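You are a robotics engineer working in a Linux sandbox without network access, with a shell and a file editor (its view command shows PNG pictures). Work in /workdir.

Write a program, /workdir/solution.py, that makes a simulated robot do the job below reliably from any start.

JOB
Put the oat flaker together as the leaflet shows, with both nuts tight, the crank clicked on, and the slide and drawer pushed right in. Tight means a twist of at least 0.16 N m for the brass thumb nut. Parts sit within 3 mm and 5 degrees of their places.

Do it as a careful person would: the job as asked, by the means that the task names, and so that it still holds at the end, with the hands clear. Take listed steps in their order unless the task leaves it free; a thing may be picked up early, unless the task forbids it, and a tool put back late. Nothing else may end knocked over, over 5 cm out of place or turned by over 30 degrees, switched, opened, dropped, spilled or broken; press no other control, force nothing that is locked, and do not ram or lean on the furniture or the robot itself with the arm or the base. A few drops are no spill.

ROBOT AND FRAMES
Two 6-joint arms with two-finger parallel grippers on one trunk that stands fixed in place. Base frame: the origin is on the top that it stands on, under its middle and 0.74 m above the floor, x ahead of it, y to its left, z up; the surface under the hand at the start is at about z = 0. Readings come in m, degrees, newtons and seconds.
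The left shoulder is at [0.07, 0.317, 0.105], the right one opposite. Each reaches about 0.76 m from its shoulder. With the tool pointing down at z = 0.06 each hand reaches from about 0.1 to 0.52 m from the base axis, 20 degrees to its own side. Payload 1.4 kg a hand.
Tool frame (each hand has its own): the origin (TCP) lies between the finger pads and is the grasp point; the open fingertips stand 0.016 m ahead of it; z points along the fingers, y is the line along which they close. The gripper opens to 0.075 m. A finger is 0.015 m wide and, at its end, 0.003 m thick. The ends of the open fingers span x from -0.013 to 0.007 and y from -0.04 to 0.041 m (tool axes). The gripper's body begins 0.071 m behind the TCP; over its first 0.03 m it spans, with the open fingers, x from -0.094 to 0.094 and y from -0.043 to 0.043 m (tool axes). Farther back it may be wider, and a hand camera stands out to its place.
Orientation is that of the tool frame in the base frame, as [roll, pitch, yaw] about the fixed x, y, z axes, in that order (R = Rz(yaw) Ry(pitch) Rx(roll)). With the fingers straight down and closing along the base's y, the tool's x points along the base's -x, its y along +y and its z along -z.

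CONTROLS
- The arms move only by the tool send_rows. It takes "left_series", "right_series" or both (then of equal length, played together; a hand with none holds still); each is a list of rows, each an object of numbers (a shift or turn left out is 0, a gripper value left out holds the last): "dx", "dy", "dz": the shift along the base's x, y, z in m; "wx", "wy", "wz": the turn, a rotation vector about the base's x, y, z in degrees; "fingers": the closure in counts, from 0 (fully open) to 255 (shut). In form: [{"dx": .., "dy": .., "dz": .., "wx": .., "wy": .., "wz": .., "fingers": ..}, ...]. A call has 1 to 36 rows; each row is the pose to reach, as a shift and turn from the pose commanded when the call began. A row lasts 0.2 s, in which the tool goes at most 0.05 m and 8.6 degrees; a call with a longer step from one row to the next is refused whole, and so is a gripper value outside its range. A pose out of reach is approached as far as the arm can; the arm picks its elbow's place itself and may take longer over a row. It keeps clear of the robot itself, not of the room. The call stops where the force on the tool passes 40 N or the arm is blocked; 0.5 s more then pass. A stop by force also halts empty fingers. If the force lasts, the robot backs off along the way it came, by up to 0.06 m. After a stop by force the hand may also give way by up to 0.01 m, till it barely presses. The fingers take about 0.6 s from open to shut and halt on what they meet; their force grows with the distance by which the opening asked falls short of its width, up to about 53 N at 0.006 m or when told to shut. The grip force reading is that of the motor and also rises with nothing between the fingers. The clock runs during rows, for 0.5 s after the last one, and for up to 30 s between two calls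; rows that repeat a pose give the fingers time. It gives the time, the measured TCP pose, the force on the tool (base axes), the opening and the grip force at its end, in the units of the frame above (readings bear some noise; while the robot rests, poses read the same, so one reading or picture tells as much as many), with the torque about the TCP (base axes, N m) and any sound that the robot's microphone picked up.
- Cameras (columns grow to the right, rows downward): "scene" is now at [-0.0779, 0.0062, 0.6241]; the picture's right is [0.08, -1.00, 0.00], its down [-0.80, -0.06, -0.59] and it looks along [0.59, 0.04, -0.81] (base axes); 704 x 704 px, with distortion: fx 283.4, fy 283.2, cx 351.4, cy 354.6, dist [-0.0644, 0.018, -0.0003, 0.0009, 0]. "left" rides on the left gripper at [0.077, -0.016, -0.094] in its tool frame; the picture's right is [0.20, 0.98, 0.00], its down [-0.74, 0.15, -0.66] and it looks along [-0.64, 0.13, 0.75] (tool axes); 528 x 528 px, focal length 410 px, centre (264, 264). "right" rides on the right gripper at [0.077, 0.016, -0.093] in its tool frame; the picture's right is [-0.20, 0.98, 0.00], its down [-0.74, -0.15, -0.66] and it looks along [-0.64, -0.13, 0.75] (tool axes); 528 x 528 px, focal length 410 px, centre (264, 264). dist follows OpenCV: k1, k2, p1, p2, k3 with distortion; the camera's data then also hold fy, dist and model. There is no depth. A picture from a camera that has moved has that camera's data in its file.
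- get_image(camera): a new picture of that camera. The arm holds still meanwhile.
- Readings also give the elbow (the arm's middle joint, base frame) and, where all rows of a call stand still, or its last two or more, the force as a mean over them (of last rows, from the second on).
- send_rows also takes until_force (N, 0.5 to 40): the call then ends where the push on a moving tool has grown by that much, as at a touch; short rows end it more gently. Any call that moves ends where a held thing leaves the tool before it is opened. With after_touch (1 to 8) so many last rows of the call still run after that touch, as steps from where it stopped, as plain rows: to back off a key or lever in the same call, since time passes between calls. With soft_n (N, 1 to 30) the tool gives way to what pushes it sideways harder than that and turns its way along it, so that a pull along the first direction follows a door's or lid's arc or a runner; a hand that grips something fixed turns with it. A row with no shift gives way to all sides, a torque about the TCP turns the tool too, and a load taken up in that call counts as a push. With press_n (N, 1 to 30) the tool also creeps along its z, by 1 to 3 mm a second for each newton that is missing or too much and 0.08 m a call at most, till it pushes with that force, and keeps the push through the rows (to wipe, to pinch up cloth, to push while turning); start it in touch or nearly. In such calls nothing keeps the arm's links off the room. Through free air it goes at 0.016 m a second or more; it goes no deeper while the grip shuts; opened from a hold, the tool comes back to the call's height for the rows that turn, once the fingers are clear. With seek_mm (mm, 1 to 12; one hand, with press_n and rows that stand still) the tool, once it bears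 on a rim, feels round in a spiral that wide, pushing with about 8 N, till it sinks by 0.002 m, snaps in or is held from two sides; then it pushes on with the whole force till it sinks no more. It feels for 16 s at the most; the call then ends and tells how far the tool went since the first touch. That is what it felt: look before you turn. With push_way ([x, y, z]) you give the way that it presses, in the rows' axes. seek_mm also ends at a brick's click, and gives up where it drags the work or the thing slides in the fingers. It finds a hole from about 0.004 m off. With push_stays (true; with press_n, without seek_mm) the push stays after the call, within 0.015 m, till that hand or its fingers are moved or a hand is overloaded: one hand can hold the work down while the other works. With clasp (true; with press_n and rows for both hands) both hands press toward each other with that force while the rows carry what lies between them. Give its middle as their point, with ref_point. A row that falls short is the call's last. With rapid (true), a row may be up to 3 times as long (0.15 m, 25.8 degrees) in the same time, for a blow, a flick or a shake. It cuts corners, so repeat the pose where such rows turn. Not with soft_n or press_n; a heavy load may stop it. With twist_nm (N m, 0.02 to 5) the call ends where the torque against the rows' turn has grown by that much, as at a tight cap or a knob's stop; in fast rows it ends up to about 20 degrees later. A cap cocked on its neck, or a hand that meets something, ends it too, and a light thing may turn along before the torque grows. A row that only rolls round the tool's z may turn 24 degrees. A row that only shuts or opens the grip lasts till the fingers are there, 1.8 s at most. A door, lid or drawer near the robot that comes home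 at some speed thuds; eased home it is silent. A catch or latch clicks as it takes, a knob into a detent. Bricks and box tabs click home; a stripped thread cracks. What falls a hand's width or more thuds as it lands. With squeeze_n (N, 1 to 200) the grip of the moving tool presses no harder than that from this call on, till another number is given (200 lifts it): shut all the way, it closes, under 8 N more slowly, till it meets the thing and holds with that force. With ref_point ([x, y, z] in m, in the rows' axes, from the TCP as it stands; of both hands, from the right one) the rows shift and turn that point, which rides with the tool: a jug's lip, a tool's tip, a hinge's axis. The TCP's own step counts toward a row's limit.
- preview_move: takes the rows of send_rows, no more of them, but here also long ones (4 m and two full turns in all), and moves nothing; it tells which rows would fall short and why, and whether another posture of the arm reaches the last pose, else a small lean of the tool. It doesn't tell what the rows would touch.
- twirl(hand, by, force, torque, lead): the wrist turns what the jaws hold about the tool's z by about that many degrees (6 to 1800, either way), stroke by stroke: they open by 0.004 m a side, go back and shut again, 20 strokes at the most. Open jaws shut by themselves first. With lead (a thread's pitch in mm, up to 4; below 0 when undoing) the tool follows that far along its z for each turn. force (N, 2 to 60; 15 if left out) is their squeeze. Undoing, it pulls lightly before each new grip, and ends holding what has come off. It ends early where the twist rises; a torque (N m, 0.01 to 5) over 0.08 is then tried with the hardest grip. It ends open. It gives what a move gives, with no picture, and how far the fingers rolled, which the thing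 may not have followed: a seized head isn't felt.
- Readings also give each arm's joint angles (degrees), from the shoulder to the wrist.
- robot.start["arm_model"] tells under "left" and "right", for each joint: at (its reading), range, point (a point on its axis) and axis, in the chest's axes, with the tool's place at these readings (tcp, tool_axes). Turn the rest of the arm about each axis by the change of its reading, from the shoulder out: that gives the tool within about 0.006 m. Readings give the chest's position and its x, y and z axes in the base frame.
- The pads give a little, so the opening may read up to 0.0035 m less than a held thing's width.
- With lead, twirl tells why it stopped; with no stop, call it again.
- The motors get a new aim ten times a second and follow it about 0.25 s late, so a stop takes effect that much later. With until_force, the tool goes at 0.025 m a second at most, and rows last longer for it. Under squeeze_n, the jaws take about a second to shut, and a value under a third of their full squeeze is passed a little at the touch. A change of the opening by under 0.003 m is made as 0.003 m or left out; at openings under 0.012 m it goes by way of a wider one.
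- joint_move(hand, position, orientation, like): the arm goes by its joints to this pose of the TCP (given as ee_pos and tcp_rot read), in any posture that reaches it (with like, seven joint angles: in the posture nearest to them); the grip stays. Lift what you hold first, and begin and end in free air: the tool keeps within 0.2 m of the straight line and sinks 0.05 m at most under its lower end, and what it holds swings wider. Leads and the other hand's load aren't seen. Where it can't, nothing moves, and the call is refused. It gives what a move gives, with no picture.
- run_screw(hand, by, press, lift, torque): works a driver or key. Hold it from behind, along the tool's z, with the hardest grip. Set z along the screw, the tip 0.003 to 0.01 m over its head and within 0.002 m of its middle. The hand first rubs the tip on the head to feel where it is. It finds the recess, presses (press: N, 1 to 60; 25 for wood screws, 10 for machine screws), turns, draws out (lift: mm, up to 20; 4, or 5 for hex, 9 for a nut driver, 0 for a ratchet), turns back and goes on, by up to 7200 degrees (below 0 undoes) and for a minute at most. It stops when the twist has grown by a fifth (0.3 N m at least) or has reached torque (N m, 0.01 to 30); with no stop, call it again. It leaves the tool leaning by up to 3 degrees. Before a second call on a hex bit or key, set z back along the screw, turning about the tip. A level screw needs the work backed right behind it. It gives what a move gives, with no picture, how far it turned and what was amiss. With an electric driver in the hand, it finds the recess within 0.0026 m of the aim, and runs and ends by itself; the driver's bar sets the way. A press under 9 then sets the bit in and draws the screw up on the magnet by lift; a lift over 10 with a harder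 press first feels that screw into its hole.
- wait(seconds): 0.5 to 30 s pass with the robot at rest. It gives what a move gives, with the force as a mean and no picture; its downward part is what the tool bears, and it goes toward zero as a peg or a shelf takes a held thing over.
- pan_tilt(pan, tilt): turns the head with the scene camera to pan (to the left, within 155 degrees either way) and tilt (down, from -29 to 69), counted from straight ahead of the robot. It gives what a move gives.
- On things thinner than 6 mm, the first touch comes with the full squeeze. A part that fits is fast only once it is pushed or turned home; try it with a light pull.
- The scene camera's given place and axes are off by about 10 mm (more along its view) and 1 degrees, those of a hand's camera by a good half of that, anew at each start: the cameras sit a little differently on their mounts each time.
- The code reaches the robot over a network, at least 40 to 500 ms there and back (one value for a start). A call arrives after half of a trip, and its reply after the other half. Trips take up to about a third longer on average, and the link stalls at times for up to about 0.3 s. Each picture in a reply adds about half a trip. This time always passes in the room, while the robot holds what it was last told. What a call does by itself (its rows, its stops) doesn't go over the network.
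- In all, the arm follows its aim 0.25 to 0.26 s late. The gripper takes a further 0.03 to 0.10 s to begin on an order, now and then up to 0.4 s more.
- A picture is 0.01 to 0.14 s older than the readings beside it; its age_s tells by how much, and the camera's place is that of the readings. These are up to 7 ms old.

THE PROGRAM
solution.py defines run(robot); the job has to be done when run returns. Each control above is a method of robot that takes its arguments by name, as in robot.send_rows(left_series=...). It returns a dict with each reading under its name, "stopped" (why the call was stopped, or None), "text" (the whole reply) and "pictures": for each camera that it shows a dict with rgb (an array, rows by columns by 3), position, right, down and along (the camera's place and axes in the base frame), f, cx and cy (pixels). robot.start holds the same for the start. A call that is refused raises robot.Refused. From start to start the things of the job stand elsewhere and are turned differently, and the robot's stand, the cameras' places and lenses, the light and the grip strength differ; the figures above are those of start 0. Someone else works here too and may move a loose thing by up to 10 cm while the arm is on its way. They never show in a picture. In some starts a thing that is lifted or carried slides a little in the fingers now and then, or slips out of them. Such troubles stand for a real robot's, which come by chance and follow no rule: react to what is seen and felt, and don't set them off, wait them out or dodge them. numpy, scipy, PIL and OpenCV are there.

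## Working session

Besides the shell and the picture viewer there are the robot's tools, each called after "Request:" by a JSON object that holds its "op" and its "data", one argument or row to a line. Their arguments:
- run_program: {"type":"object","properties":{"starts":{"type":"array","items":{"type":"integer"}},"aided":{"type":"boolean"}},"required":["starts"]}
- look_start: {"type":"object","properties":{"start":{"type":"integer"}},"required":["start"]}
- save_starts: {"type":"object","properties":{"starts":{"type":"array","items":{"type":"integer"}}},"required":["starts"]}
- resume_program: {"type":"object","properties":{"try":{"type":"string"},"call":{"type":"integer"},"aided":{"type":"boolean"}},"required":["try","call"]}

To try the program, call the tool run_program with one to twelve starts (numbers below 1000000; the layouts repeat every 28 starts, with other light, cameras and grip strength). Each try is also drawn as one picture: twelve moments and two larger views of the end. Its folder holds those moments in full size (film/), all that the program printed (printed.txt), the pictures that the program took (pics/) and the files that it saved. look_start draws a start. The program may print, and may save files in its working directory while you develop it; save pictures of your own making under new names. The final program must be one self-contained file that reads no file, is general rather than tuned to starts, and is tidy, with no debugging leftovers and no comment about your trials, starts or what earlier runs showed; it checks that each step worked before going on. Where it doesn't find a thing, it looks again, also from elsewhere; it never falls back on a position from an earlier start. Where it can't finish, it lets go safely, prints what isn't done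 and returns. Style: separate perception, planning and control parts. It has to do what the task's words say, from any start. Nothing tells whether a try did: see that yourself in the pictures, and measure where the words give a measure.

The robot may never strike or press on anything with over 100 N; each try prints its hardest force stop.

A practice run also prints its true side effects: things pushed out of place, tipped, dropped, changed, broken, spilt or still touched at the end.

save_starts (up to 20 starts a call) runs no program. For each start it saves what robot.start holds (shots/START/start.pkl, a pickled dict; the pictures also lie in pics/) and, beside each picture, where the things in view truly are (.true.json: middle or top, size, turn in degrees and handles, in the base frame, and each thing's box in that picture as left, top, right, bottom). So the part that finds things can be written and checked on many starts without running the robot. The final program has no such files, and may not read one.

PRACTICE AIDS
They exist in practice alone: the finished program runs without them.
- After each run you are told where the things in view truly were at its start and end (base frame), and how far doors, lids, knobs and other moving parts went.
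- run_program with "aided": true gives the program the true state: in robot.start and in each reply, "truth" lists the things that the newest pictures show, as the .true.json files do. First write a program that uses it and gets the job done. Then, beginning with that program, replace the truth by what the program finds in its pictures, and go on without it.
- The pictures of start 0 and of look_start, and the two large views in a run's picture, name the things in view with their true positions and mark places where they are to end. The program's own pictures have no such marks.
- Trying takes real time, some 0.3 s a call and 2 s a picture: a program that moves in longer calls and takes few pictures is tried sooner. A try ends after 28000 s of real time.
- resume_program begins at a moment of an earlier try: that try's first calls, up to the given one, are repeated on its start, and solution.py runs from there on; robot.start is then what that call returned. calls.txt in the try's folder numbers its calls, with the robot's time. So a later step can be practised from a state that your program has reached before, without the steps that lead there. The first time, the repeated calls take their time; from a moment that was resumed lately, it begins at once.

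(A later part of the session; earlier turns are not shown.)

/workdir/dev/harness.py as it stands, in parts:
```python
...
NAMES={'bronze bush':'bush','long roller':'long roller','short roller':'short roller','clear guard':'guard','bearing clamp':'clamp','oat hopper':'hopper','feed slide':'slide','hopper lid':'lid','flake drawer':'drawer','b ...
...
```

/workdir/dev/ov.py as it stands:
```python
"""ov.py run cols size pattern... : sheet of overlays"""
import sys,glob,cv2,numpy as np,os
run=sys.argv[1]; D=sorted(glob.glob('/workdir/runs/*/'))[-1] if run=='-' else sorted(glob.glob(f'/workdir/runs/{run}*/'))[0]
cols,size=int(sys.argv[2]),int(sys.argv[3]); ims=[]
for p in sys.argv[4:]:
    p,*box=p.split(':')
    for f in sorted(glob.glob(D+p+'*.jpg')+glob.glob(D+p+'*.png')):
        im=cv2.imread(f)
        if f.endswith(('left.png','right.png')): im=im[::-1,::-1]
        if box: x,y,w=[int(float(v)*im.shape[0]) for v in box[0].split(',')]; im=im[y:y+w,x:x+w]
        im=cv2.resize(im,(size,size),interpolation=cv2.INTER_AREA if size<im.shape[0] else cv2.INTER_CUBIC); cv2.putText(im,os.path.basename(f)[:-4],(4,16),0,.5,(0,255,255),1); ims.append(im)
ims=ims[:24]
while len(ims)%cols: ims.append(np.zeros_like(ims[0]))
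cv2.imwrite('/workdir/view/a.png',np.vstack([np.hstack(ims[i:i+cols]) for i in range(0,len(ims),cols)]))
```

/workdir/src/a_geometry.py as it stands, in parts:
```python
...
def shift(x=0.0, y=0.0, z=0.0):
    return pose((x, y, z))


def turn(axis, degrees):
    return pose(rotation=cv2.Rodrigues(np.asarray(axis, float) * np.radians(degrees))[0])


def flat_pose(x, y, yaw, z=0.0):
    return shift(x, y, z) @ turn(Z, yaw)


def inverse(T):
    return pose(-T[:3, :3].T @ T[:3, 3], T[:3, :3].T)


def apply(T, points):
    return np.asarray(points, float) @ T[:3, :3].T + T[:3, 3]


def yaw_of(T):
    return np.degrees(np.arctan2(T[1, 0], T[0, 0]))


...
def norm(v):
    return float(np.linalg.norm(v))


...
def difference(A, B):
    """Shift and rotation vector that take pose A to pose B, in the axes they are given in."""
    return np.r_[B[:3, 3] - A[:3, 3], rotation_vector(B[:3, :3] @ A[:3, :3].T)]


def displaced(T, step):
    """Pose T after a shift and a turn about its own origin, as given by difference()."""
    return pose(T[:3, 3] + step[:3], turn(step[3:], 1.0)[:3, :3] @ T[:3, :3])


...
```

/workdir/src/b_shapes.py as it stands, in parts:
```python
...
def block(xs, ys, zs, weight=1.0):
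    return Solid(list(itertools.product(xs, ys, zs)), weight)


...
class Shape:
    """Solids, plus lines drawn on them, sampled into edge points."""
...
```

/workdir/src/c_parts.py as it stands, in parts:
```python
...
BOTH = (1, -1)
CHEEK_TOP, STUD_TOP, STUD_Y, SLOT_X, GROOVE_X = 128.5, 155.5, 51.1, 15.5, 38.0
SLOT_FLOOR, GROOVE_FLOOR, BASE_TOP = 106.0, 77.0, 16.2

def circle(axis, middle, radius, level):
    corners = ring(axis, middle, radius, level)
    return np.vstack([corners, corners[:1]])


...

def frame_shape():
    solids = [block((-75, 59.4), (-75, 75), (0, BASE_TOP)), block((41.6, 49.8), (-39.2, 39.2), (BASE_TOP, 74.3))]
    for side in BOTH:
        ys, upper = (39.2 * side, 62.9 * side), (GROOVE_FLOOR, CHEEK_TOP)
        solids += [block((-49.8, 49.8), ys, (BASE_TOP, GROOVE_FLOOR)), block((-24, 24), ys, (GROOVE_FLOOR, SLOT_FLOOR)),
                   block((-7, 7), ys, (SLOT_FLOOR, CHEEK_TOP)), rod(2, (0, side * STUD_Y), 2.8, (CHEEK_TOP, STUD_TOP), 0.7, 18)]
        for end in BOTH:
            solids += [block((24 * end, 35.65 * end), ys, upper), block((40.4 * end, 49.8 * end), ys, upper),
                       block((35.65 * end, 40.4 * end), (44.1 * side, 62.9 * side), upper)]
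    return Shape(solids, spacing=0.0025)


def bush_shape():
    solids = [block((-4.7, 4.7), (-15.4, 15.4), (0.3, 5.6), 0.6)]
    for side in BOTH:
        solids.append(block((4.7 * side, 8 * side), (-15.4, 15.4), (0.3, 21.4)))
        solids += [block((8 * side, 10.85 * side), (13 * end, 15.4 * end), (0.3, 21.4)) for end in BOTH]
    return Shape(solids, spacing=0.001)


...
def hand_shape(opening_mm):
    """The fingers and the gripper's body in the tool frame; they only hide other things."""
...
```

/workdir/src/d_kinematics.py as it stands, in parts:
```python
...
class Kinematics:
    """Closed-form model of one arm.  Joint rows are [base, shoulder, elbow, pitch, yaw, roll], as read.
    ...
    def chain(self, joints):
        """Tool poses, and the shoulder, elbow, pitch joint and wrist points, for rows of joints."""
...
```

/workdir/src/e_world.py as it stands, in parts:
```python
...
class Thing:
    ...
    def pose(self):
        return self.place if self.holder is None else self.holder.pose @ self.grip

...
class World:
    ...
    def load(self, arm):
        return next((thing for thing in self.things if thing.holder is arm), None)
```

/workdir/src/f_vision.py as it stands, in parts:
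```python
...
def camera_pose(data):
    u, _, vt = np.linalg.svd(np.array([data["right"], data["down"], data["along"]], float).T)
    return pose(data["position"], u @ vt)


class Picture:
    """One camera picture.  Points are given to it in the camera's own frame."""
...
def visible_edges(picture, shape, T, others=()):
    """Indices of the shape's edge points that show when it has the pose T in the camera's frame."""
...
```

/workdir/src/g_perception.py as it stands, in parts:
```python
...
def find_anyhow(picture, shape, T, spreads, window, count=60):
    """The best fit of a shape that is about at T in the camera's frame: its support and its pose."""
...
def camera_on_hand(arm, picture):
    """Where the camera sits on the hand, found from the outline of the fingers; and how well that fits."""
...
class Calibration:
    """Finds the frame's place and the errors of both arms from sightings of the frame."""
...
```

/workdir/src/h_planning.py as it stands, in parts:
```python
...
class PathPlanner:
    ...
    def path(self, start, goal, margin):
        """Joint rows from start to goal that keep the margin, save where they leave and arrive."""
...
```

```bash
cd /workdir && cat > dev/scale.py <<'EOF'
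import os
os.chdir('/tmp')
exec(open('/workdir/dev/harness.py').read())
class R: pass
for start in (1,2,3):
    D=f'/workdir/runs/008_start{start}/'
    rb=R(); rb.start=pickle.load(open(D+'start.pkl','rb'))
    F=pickle.load(open('/workdir/dev/frames.pkl','rb'))[start]; F=flat_pose(*F[:2,3],yaw_of(F))
    data={}
    cache=f'/tmp/sc{start}.pkl'
    arms=[Arm(rb,'left'),Arm(rb,'right')]
    if os.path.exists(cache): data=pickle.load(open(cache,'rb'))
    else:
      for a in arms:
        rows=[]; best=(0,None)
        fs=sorted(glob.glob(D+f'v*_cal_{a.side}.pkl'))
        for f in fs[:8]:
            p=Picture(pickle.load(open(f,'rb'))['pictures'][a.side]); a.opening=.075
            best=max(best,camera_on_hand(a,p),key=lambda q:q[0])
        cam=best[1]
        for f in fs:
            r=pickle.load(open(f,'rb')); p=Picture(r['pictures'][a.side]); a.read_pose=p.pose@inverse(a.nominal_camera)
            p.blockers=[(hand_shape(75),inverse(cam),.001)]
            su,T=find_anyhow(p,FRAME,inverse(a.pose@cam)@F,np.array([.008]*3+[2.5]*3),90)
            if su>.55:
                others=[]
                for t in r['truth']:
                    if t['name'] in('bronze bush','brass thumb nut','bearing clamp'): others.append(t)
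                rows.append((a.joints,T,su,f,others))
        data[a.side]=(cam,rows)
      pickle.dump(data,open(cache,'wb'))
    def res(x,free):
        Fx=shift(*(x[:2]*.03),0)@F@turn(Z,x[2]*3); s=1+x[3]*.05*free[0]; Fx=shift(z=x[4]*.01*free[1])@Fx
        out=[x]
        for k,a in enumerate(arms):
            cam,rows=data[a.side]; kin=Kinematics(a.nominal.description,Kinematics.USUAL_ERRORS+x[5+21*k:26+21*k]*Kinematics.ERROR_SPREADS)
            E=kin.chain([r[0] for r in rows])[0]
            for e,r in zip(E,rows):
                T=r[1].copy(); T[:3,3]*=s
                out.append(difference(e,Fx@inverse(cam@T))/Calibration.NOISE)
        return np.concatenate(out)
    for free in ((0,0),(1,0),(0,1),(1,1)):
        sol=least_squares(res,np.zeros(47),args=(free,),loss='soft_l1',f_scale=2)
        x=sol.x; sd=np.sqrt(np.diag(np.linalg.inv(sol.jac.T@sol.jac)))
        print(start,[len(data[s][1]) for s in data],free,'cost %.1f scale %.4f(%.4f) z %.1f(%.1f)'%(sol.cost,1+x[3]*.05,sd[3]*.05,x[4]*10,sd[4]*10),'xy',F[:2,3]*1e3+x[:2]*30, 'mount z',x[5+8]*2,x[26+8]*2)
EOF
time python dev/scale.py
```

```text
1 [22, 22] (0, 0) cost 74.9 scale 1.0000(0.0500) z 0.0(10.0) xy [346.86  55.9 ] mount z -0.4665136257585768 0.47782537954626036
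1 [22, 22] (1, 0) cost 73.8 scale 1.0040(0.0027) z -0.0(10.0) xy [346.87  55.85] mount z -0.13498980707674188 1.0649809517288895
1 [22, 22] (0, 1) cost 74.9 scale 1.0000(0.0500) z -0.0(1.8) xy [346.86  55.9 ] mount z -0.47131334866855973 0.4716647071392364
1 [22, 22] (1, 1) cost 73.7 scale 1.0043(0.0028) z -0.7(1.8) xy [346.93  55.83] mount z -0.5301575488291743 0.5608070324648584
2 [22, 22] (0, 0) cost 81.8 scale 1.0000(0.0500) z -0.0(10.0) xy [346.29 -52.71] mount z 0.42118732214066873 -1.3443965444811832
2 [22, 22] (1, 0) cost 81.4 scale 1.0025(0.0028) z 0.0(10.0) xy [346.32 -52.72] mount z 0.688623205993039 -1.185886223341147
2 [22, 22] (0, 1) cost 81.8 scale 1.0000(0.0500) z 0.6(1.7) xy [346.26 -52.7 ] mount z 0.8766132434331784 -0.904281468954125
2 [22, 22] (1, 1) cost 81.4 scale 1.0024(0.0028) z 0.4(1.8) xy [346.3  -52.72] mount z 0.9329432125092381 -0.9484801131766483
3 [22, 22] (0, 0) cost 122.4 scale 1.0000(0.0500) z 0.0(10.0) xy [352.37  -1.41] mount z 0.07640474360478001 0.9687892419347021
3 [22, 22] (1, 0) cost 121.3 scale 1.0041(0.0028) z -0.0(10.0) xy [352.47  -1.48] mount z 0.4859563102245757 1.4143534283136772
3 [22, 22] (0, 1) cost 122.3 scale 1.0000(0.0500) z -0.8(1.7) xy [352.4   -1.41] mount z -0.44689256449782383 0.47750902208473356
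3 [22, 22] (1, 1) cost 121.0 scale 1.0046(0.0028) z -1.4(1.8) xy [352.55  -1.49] mount z -0.46323072607559884 0.5218050919682323
real	0m51.731s
user	0m49.898s
sys	0m1.585s
```

```bash
cd /workdir && cat > dev/scale2.py <<'EOF'
import os
os.chdir('/tmp')
exec(open('/workdir/dev/harness.py').read())
for start in (1,2,3):
    F=pickle.load(open('/workdir/dev/frames.pkl','rb'))[start]; F=flat_pose(*F[:2,3],yaw_of(F))
    data=pickle.load(open(f'/tmp/sc{start}.pkl','rb')); pics=[]; things={}
    for side,(cam,rows) in data.items():
        for q,T,su,f,_ in rows:
            r=pickle.load(open(f,'rb')); p=Picture(r['pictures'][side]); p.pose=F@inverse(T)
            p.blockers=[(hand_shape(75),inverse(cam),.002),(FRAME,T,.001)]; pics.append(p)
            for t in r['truth']:
                if t['name'] in NAMES and NAMES[t['name']] in('bush','nut','slide','crank','drawer','lid'): things[t['name'],tuple(t['centre'])]=t
    for t in things.values():
        k=KINDS[NAMES[t['name']]]; T=turn(Z,t['yaw']+90)@k.lying; T[:2,3]+=t['centre'][:2]-apply(T,k.shape.middle)[:2]
        if norm(T[:2,3]-F[:2,3])>.27: continue
        ps=[p for p in pics if len(visible_edges(p,k.shape,inverse(p.pose)@T))>80]
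        if len(ps)<4: continue
        best=None
        for d in ((0,0,0),(0,.005,-.002),(0,-.005,-.002),(.005,0,-.002),(-.005,0,-.002)):
            T1=shift(*d)@T
            fit=Fit(lambda x:[(p,k.shape,inverse(p.pose)@displaced(T1,x),()) for p in ps],[.01,.01,.01,.01,.01,5],reaches=(14,8,5,3,2,2))
            if best is None or np.mean(fit.supports)>best[0]: best=(np.mean(fit.supports),np.array(d)+fit.x[:3],fit.x[5])
        print(start,k.name,len(ps),'rel',(T[:2,3]-F[:2,3])*1e3,'support %.2f'%best[0],'off',best[1]*1e3,'%.1f'%best[2])
EOF
time python dev/scale2.py
```

```text
1 bush 26 rel [127.01 -84.34] support 0.36 off [ 6.03 13.57 -7.04] -8.9
1 bush 32 rel [123.01  74.66] support 0.72 off [ 3.97 16.76 -1.31] 1.4
1 bush 34 rel [139.01  14.66] support 0.74 off [ 4.38 17.27 -1.9 ] 0.7
1 bush 36 rel [-124.99   83.66] support 0.71 off [ 4.13 14.02 -0.6 ] 0.8
1 nut 24 rel [-156.99  -56.34] support 0.49 off [ 5.7  10.81 -3.37] 2.4
1 nut 7 rel [-197.99 -167.34] support 0.84 off [ 6.19 12.46 -1.7 ] 0.7
1 crank 21 rel [  34.9 -187.6] support 0.22 off [-5.49 -0.53 -0.52] -1.4
2 bush 26 rel [ 27.38 144.03] support 0.70 off [-0.12  6.99 -1.32] -1.0
2 bush 37 rel [195.38  -8.97] support 0.72 off [-2.5   4.05 -1.96] -0.6
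2 bush 16 rel [-15.62 234.03] support 0.78 off [ 1.56  8.38 -1.96] 0.2
2 slide 13 rel [ -93.39 -229.24] support 0.80 off [-5.58  9.18 -2.16] -0.8
2 nut 36 rel [-135.62   -8.97] support 0.83 off [-2.5   8.69 -1.27] 7.4
2 nut 15 rel [-115.62 -141.97] support 0.80 off [-4.13  8.85 -1.17] -4.1
3 bush 41 rel [-117.05   96.92] support 0.64 off [-4.83  1.2  -0.94] 1.0
3 bush 37 rel [-110.05   38.92] support 0.69 off [-3.37  1.78 -0.95] 1.3
3 bush 34 rel [-78.05 142.92] support 0.65 off [-5.52  2.91 -1.21] 1.6
3 nut 15 rel [-168.05 -141.08] support 0.71 off [ 1.51  0.18 -1.86] 2.1
real	0m38.381s
user	0m37.467s
sys	0m0.495s
```

```bash
cd /workdir && cat > dev/exp3.py <<'EOF'
exec(open('/workdir/dev/harness.py').read())
def run(robot):
    def st(r,name): print(name,np.array(r['right_ee_pos'])*1e3,r['right_tcp_rot'],r['right_ft_force'],r['right_wrist_torque'])
    def tr():
        r=robot.get_image(camera='left'); r2=robot.get_image(camera='right'); print([(t['centre'],t['yaw'],t['tilt'],t['foot_top_z']) for t in r2['truth'] if t['name']=='bronze bush' and t['centre'][2]>.05])
    st(robot.start,'start'); tr()
    for k,v in (('dy',.004),('dx',.004),('wz',3),('wx',3),('wy',3)):
        for s in (1,-2,1):
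            st(robot.send_rows(right_series=[{k:v*s/2},{k:v*s}]),k+str(s))
        tr()
EOF
```

```text
(no output)
```

Request:
{"op": "resume_program", "data": {
  "try": "011_start1",
  "call": 68,
  "aided": true
}}

```text
start 1: the program ran to its end; ended at 124 s after 27 calls; force stops 0; side effects: flaker bush1 is still touched; picture: runs/013_start1/film.png
truly, at the start (base frame, m): bronze bush middle [0.482, -0.019, 0.011], turned -1.0 degrees; bronze bush middle [0.478, 0.14, 0.011], turned -65.0 degrees; bronze bush middle [0.494, 0.08, 0.011], turned 53.0 degrees; bronze bush middle [0.23, 0.149, 0.011], turned 110.0 degrees; long roller middle [0.443, 0.306, 0.024], turned 172.0 degrees; short roller middle [0.506, 0.304, 0.024], turned -8.0 degrees; clear guard middle [0.272, 0.337, 0.035], turned -120.0 degrees; bearing clamp middle [0.295, 0.553, 0.012], turned 78.0 degrees; clear guard middle [0.313, 0.312, 0.035], turned -120.0 degrees; oat hopper middle [0.602, -0.169, 0.056], turned -155.0 degrees; feed slide middle [0.305, -0.265, 0.009], turned 64.0 degrees; hopper lid middle [0.469, -0.355, 0.02], turned 15.0 degrees; flake drawer middle [0.291, -0.402, 0.029], turned -6.0 degrees; brass thumb nut middle [0.198, 0.009, 0.008], turned 67.0 degrees; brass thumb nut middle [0.157, -0.102, 0.008], turned -155.0 degrees; flaker crank middle [0.43, -0.092, 0.01], turned -8.0 degrees
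truly, at the end (base frame, m): bronze bush middle [0.365, -0.001, 0.119], turned -90.0 degrees; bronze bush middle [0.478, 0.14, 0.011], turned -65.0 degrees; bronze bush middle [0.494, 0.08, 0.011], turned 53.0 degrees; bronze bush middle [0.23, 0.149, 0.011], turned 110.0 degrees; long roller middle [0.443, 0.306, 0.024], turned 172.0 degrees; short roller middle [0.506, 0.304, 0.024], turned -8.0 degrees; clear guard middle [0.272, 0.337, 0.035], turned -120.0 degrees; bearing clamp middle [0.295, 0.553, 0.012], turned 78.0 degrees; clear guard middle [0.313, 0.312, 0.035], turned -120.0 degrees; oat hopper middle [0.602, -0.169, 0.056], turned -155.0 degrees; feed slide middle [0.305, -0.265, 0.009], turned 64.0 degrees; hopper lid middle [0.469, -0.355, 0.02], turned 15.0 degrees; flake drawer middle [0.291, -0.402, 0.029], turned -6.0 degrees; brass thumb nut middle [0.198, 0.009, 0.008], turned 67.0 degrees; brass thumb nut middle [0.157, -0.102, 0.008], turned -155.0 degrees; flaker crank middle [0.43, -0.092, 0.01], turned -8.0 degrees
start [365.   -6.1 132. ] [-178.7, 31.3, -176.9] [0.1, 2.6, 4.9] [-0.09, 0.15, 0.01]
[([0.365, -0.001, 0.128], -90.0, 3, [0.116, 0.14])]
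dy1 [364.6  -5.4 131.9] [-178.8, 31.3, -176.9] [0.2, 0.2, 3.8] [-0.06, 0.34, 0.01]
dy-2 [365.1  -6.7 131.9] [180.0, 31.7, -177.6] [0.8, 2.9, 5.6] [-0.1, 0.38, -0.04]
dy1 [364.7  -6.2 131.7] [-180.0, 31.7, -177.5] [-0.4, -1.4, 2.2] [-0.01, 0.35, -0.06]
[([0.365, -0.001, 0.128], -90.0, 3, [0.116, 0.14])]
dx1 [365.2  -6.5 131.1] [-179.7, 31.4, -177.3] [-3.7, -2.4, 1.0] [0.03, -0.02, -0.08]
dx-2 [363.6  -4.8 131.2] [-179.7, 31.5, -177.2] [0.0, 1.0, 3.1] [-0.04, 0.23, 0.1]
dx1 [364.7  -5.8 130.9] [-179.7, 31.5, -177.3] [-1.0, -1.1, 0.9] [0.03, 0.16, -0.01]
[([0.365, -0.001, 0.127], -90.0, 3, [0.115, 0.139])]
wz1 [364.9  -6.2 130.7] [179.9, 31.4, -177.3] [-0.9, 0.7, 3.9] [-0.02, 0.32, -0.61]
wz-2 [364.1  -5.3 131. ] [-179.5, 30.9, -177.6] [0.9, -1.5, 2.3] [0.06, 0.32, 0.58]
wz1 [365.2  -6.1 128.5] [-179.4, 30.9, -177.3] [0.4, 0.1, 2.0] [-0.05, 0.1, 0.02]
[([0.365, -0.001, 0.124], -90.0, 2, [0.112, 0.136])]
wx1 [365.3  -6.3 127.3] [178.8, 31.4, -178.1] [0.3, 5.2, 4.8] [-0.9, 0.18, -0.28]
wx-2 [364.5  -5.2 123.6] [-176.9, 30.8, -175.9] [-3.9, -4.4, -2.1] [0.37, -0.09, 0.13]
wx1 [365.3  -6.4 123.3] [-178.1, 31.0, -176.5] [1.0, 2.3, 3.0] [-0.05, 0.01, 0.0]
[([0.366, -0.001, 0.119], -90.0, 2, [0.107, 0.13])]
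wy1 [365.5  -6.5 123.2] [-179.1, 28.4, -177.2] [-3.5, -3.8, -4.0] [-0.03, -0.07, 0.04]
wy-2 [364.   -4.8 122.9] [-179.0, 32.7, -176.8] [3.6, 2.6, 3.4] [-0.04, 0.57, 0.01]
wy1 [365.1  -6.4 122.7] [-178.8, 31.2, -176.9] [-2.5, -3.3, -2.7] [0.02, -0.06, -0.02]
[([0.365, -0.001, 0.119], -90.0, 0, [0.108, 0.13])]
```

```bash
cd /workdir
python - <<'EOF'
import re
p='src/c_parts.py'; s=open(p).read()
a=s.index('CHEEK_TOP, STUD_TOP'); b=s.index('def circle')
s=s[:a]+'''CHEEK_TOP, STUD_TOP, STUD_Y, SLOT_X, GROOVE_X = 130.5, 157.6, 51.3, 15.55, 38.15
SLOT_FLOOR, GROOVE_FLOOR, BASE_TOP, CHEEK_IN, CHEEK_OUT, CHEEK_END = 107.9, 78.8, 17.8, 39.35, 63.15, 50.0


'''+s[b:]
a=s.index('def frame_shape'); b=s.index('def bush_shape')
s=s[:a]+'''def frame_shape():
    solids = [block((-75.3, 59.6), (-75.3, 75.3), (1.5, BASE_TOP)),
              block((41.8, CHEEK_END), (-CHEEK_IN, CHEEK_IN), (BASE_TOP, 76.1))]
    for side in BOTH:
        ys, upper = (CHEEK_IN * side, CHEEK_OUT * side), (GROOVE_FLOOR, CHEEK_TOP)
        solids += [block((-CHEEK_END, CHEEK_END), ys, (BASE_TOP, GROOVE_FLOOR)),
                   block((-24.1, 24.1), ys, (GROOVE_FLOOR, SLOT_FLOOR)), block((-7, 7), ys, (SLOT_FLOOR, CHEEK_TOP)),
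                   rod(2, (0, side * STUD_Y), 2.8, (CHEEK_TOP, STUD_TOP), 0.7, 18)]
        for end in BOTH:
            solids += [block((24.1 * end, 35.8 * end), ys, upper), block((40.5 * end, CHEEK_END * end), ys, upper),
                       block((35.8 * end, 40.5 * end), (44.3 * side, CHEEK_OUT * side), upper)]
    return Shape(solids, spacing=0.0025)


'''+s[b:]
open(p,'w').write(s)
EOF
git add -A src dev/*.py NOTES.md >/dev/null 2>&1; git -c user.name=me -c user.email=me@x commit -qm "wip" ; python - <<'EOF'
import json,glob,numpy as np
# where are the things, over all layouts
for name in ['long roller','short roller','clear guard','bearing clamp','oat hopper','feed slide','hopper lid','flake drawer','brass thumb nut','flaker crank']:
    P=[(*t['centre'][:2],t['yaw']) for s in range(28) for t in json.load(open(glob.glob(f'/workdir/shots/{s}/pics/*scene*.true.json')[0]))['things'] if t['name']==name]
    P=np.array(P); print(name,len(P),P.min(0),P.max(0),np.sort(P[:,2]).astype(int).tolist() if name in('long roller','oat hopper','flaker crank','flake drawer','feed slide') else '')
EOF
```

```text
long roller 28 [ 3.79e-01  5.80e-02 -1.80e+02] [  0.454   0.374 178.   ] [-180, -180, -176, -175, -174, -169, -169, -168, -166, -165, -163, -160, -153, -151, -147, -145, 155, 155, 160, 160, 163, 165, 166, 170, 172, 174, 177, 178]
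short roller 28 [  0.441   0.079 -25.   ] [ 0.516  0.383 35.   ] 
clear guard 56 [   0.144    0.147 -121.   ] [  0.425   0.461 -60.   ] 
bearing clamp 46 [ 8.50e-02  8.60e-02 -1.76e+02] [  0.522   0.638 158.   ] 
oat hopper 28 [   0.461   -0.315 -176.   ] [6.25e-01 9.50e-02 1.73e+02] [-176, -173, -173, -169, -166, -166, -165, -157, -156, -155, -142, -139, -128, -120, -119, -78, -63, -5, 6, 45, 90, 100, 101, 141, 150, 150, 168, 173]
feed slide 28 [   0.197   -0.39  -170.   ] [  0.432  -0.181 170.   ] [-170, -144, -100, -84, -84, -82, -71, -65, -59, -58, -57, -37, -14, 31, 51, 54, 54, 64, 70, 73, 75, 95, 100, 106, 111, 147, 160, 170]
hopper lid 28 [   0.422   -0.536 -170.   ] [ 6.39e-01 -1.76e-01  1.78e+02] 
flake drawer 28 [ 1.39e-01 -5.77e-01 -1.61e+02] [  0.39   -0.321 171.   ] [-161, -139, -138, -126, -98, -67, -61, -60, -48, -11, -6, 5, 15, 21, 29, 34, 47, 60, 70, 77, 83, 86, 128, 143, 145, 150, 154, 171]
brass thumb nut 55 [ 6.50e-02 -2.66e-01 -1.78e+02] [3.08e-01 1.03e-01 1.77e+02] 
flaker crank 14 [  0.281  -0.246 -25.   ] [ 0.43 -0.03 19.  ] [-25, -25, -14, -9, -8, -6, -6, -5, -5, -2, 0, 3, 6, 19]bash: git: command not found
```

```bash
cd /workdir && python dev/ov.py 006 4 400 v05 v06 v14 v15 v18 v19 v20 v21 v22 v23 v26 v08
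```

```text
(no output)
```

View /workdir/view/a.png

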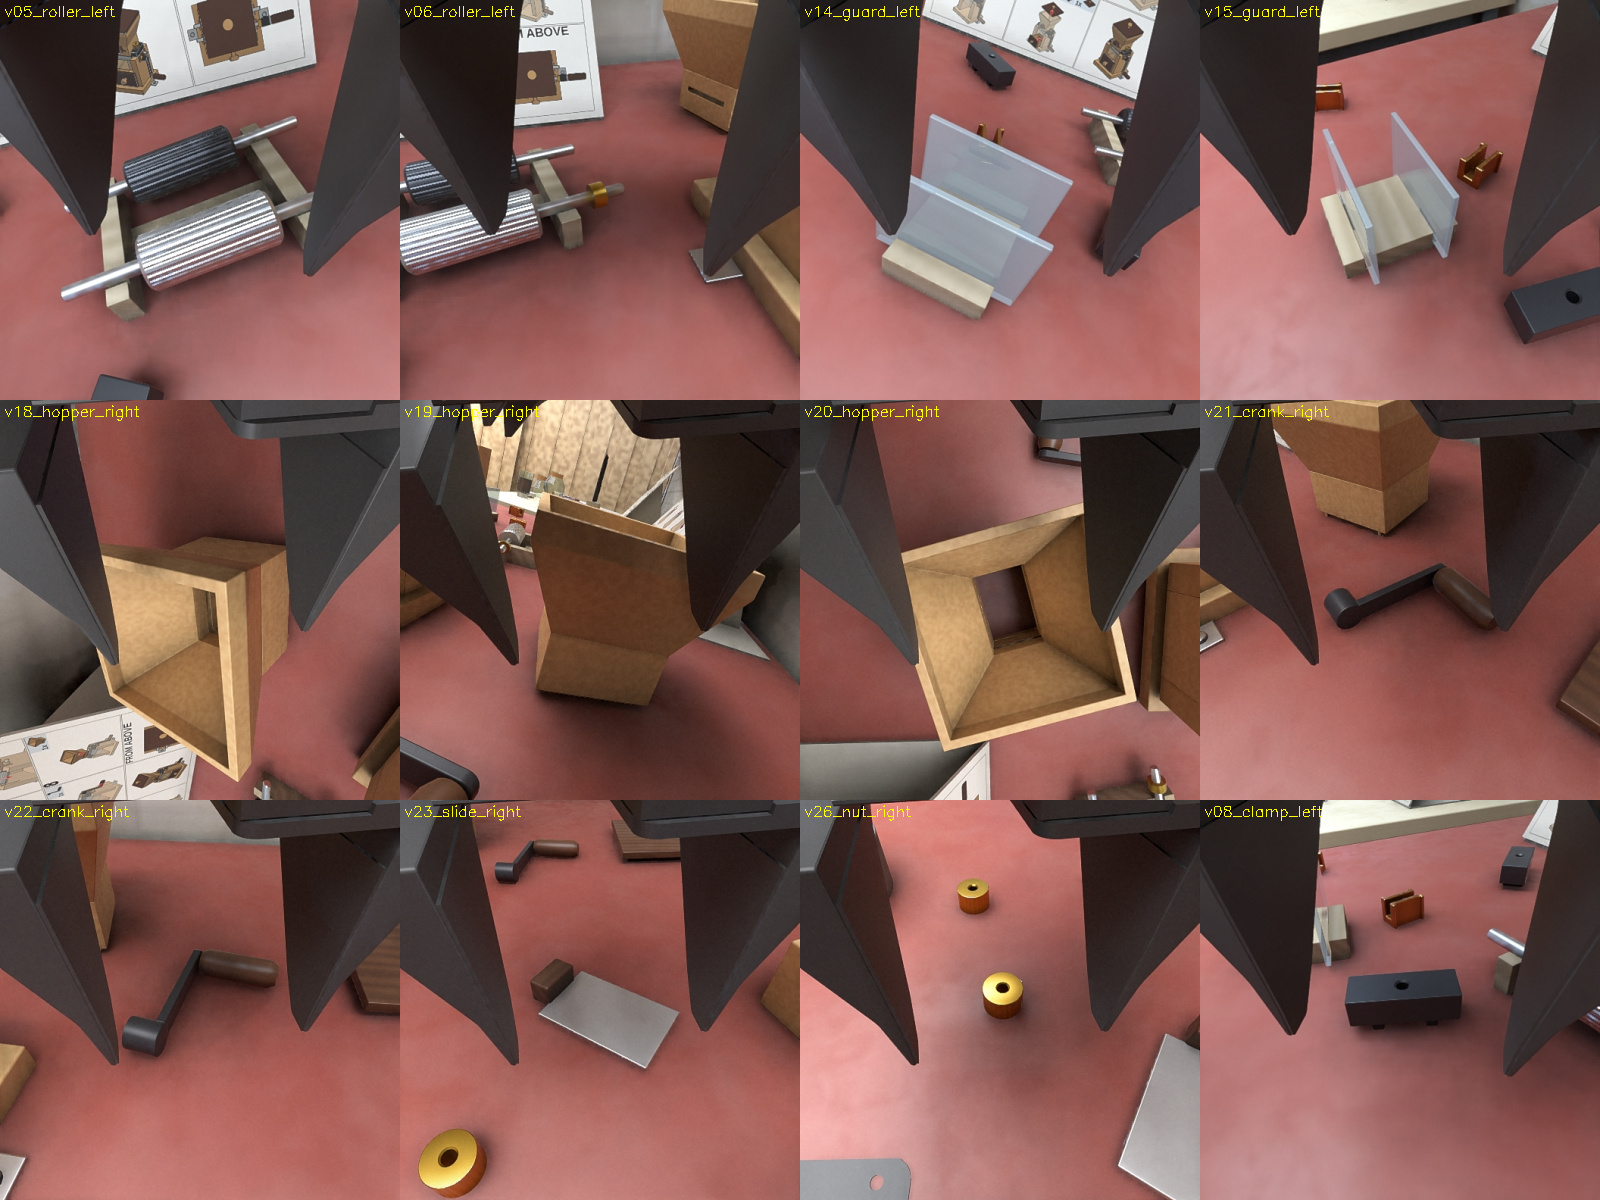

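```bash
cd /workdir && mkdir -p snap && cp -r src snap/s01 && grep -n "CHEEK_IN" src/c_parts.py | head -3; python - <<'EOF'
import pickle,cv2,numpy as np
p=pickle.load(open('runs/009_start1/scene.pkl','rb'))['pictures']['scene']
print({k:v for k,v in p.items() if k!='rgb'})
im=np.asarray(p['rgb'])[...,::-1]
cv2.imwrite('view/a.png',cv2.resize(im,None,fx=2,fy=2,interpolation=cv2.INTER_CUBIC))
EOF
```

```text
7:SLOT_FLOOR, GROOVE_FLOOR, BASE_TOP, CHEEK_IN, CHEEK_OUT, CHEEK_END = 107.9, 78.8, 17.8, 39.35, 63.15, 50.0
23:              block((41.8, CHEEK_END), (-CHEEK_IN, CHEEK_IN), (BASE_TOP, 76.1))]
25:        ys, upper = (CHEEK_IN * side, CHEEK_OUT * side), (GROOVE_FLOOR, CHEEK_TOP)
{'position': array([-0.0775,  0.0055,  0.6245]), 'right': array([ 0.066 , -0.9978,  0.    ]), 'down': array([-0.8013, -0.053 , -0.596 ]), 'along': array([ 0.5947,  0.0394, -0.803 ]), 'f': 321.2, 'cx': 351.4, 'cy': 354.6, 'fy': 320.9, 'dist': array([-0.0644,  0.018 , -0.0003,  0.0009,  0.    ]), 'model': 'radial', 'age_s': 0.038}
```

View /workdir/view/a.png

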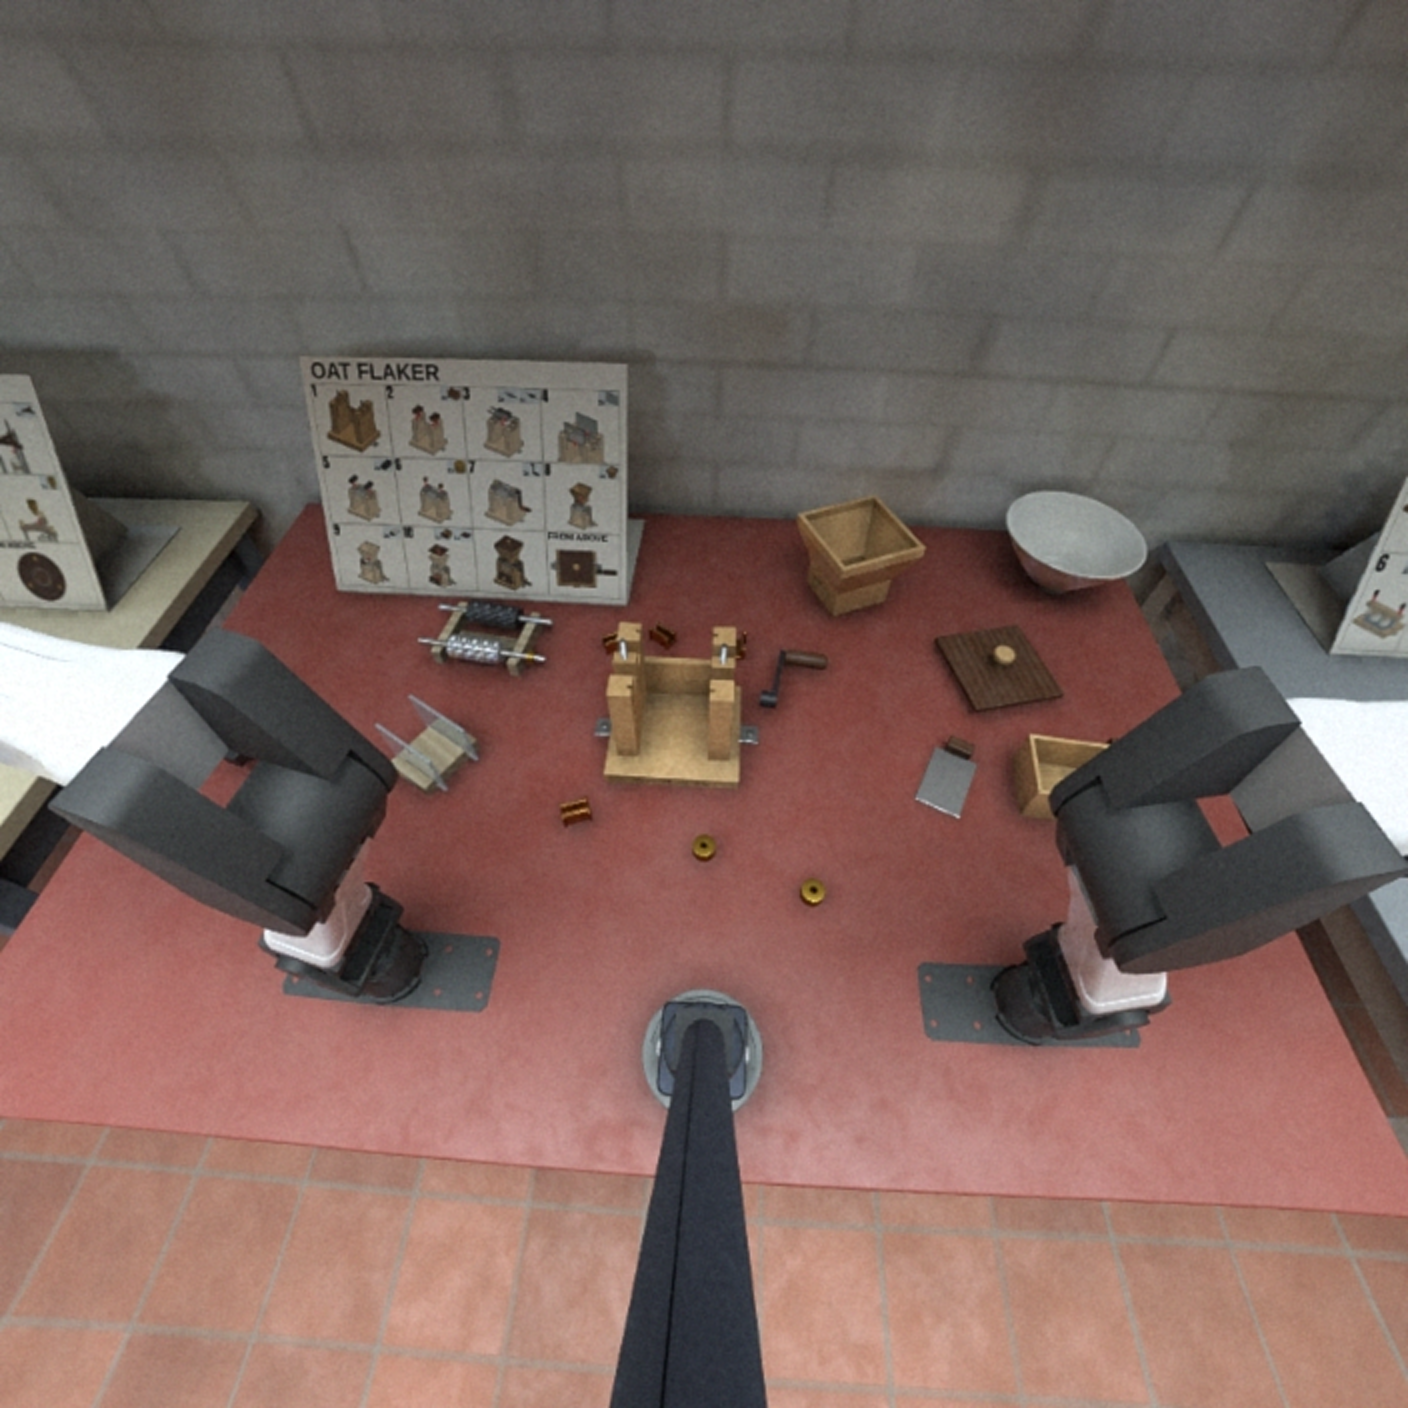

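```bash
cd /workdir && cat > /tmp/m.py <<'EOF'
import os; os.chdir('/tmp')
exec(open('/workdir/dev/harness.py').read())
d=pickle.load(open('/workdir/runs/009_start1/scene.pkl','rb'))['pictures']['scene']
K=np.array([[d['f'],0,d['cx']],[0,d['fy'],d['cy']],[0,0,1]]); T=camera_pose(d)
def ray(u,v):
    p=cv2.undistortPoints(np.array([[[u/2,v/2]]]),K,d['dist'])[0,0]; return T[:3,:3]@[*p,1]
def at(u,v,z=0): r=ray(u,v); return T[:3,3]+r*(z-T[2,3])/r[2]
a,b=at(338,590),at(627,603); print(a,b,norm(a-b), 'stand',at(645,520))
for z in (.2,.22,.24,.25,.26,.27,.28): print(z,at(300,355,z)*1e3,at(627,364,z)*1e3,norm(at(300,355,z)-at(627,364,z))*1e3)
print('table',at(305,503),at(1110,535),at(240,600),at(1180,690),at(0,1115),at(1408,1215))
for z in (.06,.07,.08,.09): 
    P=np.array([at(u,v,z) for u,v in ((1006,520),(1050,492),(1110,508),(1146,548),(1100,582),(1040,562))])[:,:2]
    s=least_squares(lambda x:np.linalg.norm(P-x[:2],axis=1)-x[2],[.6,-.5,.08]); print('bowl',z,s.x*1e3,s.fun*1e3)
print('foot',at(1065,594),at(1035,585))
st=pickle.load(open('/workdir/shots/0/start.pkl','rb')); print(st['arm_model']['left']['range'],st['arm_model']['right']['range'])
ims=[]
for s in range(28):
    st=pickle.load(open(f'/workdir/shots/{s}/start.pkl','rb')); ims.append(cv2.resize(np.asarray(st['pictures']['scene']['rgb'])[130:450,32:672,::-1],(400,200),interpolation=cv2.INTER_AREA))
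cv2.imwrite('/workdir/view/a.png',np.vstack([np.hstack(ims[i:i+4]) for i in range(0,28,4)]))
EOF
python /tmp/m.py
```

```text
[0.56 0.58 0.  ] [0.56 0.15 0.  ] 0.42239722180064876 stand [0.75 0.15 0.  ]
0.2 [854.49 670.41 200.  ] [836.25 173.55 200.  ] 497.1995445580551
0.22 [810.58 639.08 220.  ] [793.2  165.63 220.  ] 473.7743598910088
0.24 [766.67 607.76 240.  ] [750.15 157.71 240.  ] 450.3491752239626
0.25 [744.71 592.09 250.  ] [728.62 153.75 250.  ] 438.63658289043957
0.26 [722.76 576.43 260.  ] [707.1  149.79 260.  ] 426.9239905569164
0.27 [700.8  560.77 270.  ] [685.57 145.83 270.  ] 415.2113982233934
0.28 [678.85 545.1  280.  ] [664.04 141.88 280.  ] 403.49880588987025
table [0.77 0.72 0.  ] [ 0.77 -0.58  0.  ] [0.54 0.71 0.  ] [ 0.46 -0.57  0.  ] [-0.09  0.61  0.  ] [-0.08 -0.55  0.  ]
bowl 0.06 [ 683.97 -472.15   97.26] [-0.35  1.44 -0.33 -1.64  3.03 -2.15]
bowl 0.07 [ 670.48 -463.68   95.54] [-0.34  1.42 -0.32 -1.61  2.97 -2.11]
bowl 0.08 [ 656.99 -455.22   93.82] [-0.34  1.39 -0.32 -1.58  2.92 -2.07]
bowl 0.09 [ 643.5  -446.76   92.09] [-0.33  1.36 -0.31 -1.55  2.87 -2.04]
foot [ 0.62 -0.47  0.  ] [ 0.64 -0.43  0.  ]
[[-148.0, 173.0], [-88.0, 118.0], [0.0, 0.0], [2.0, 175.0], [-88.0, 88.0], [2.0, 178.0], [-118.0, 118.0]] [[-148.0, 173.0], [-88.0, 118.0], [0.0, 0.0], [2.0, 175.0], [-88.0, 88.0], [2.0, 178.0], [-118.0, 118.0]]
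```

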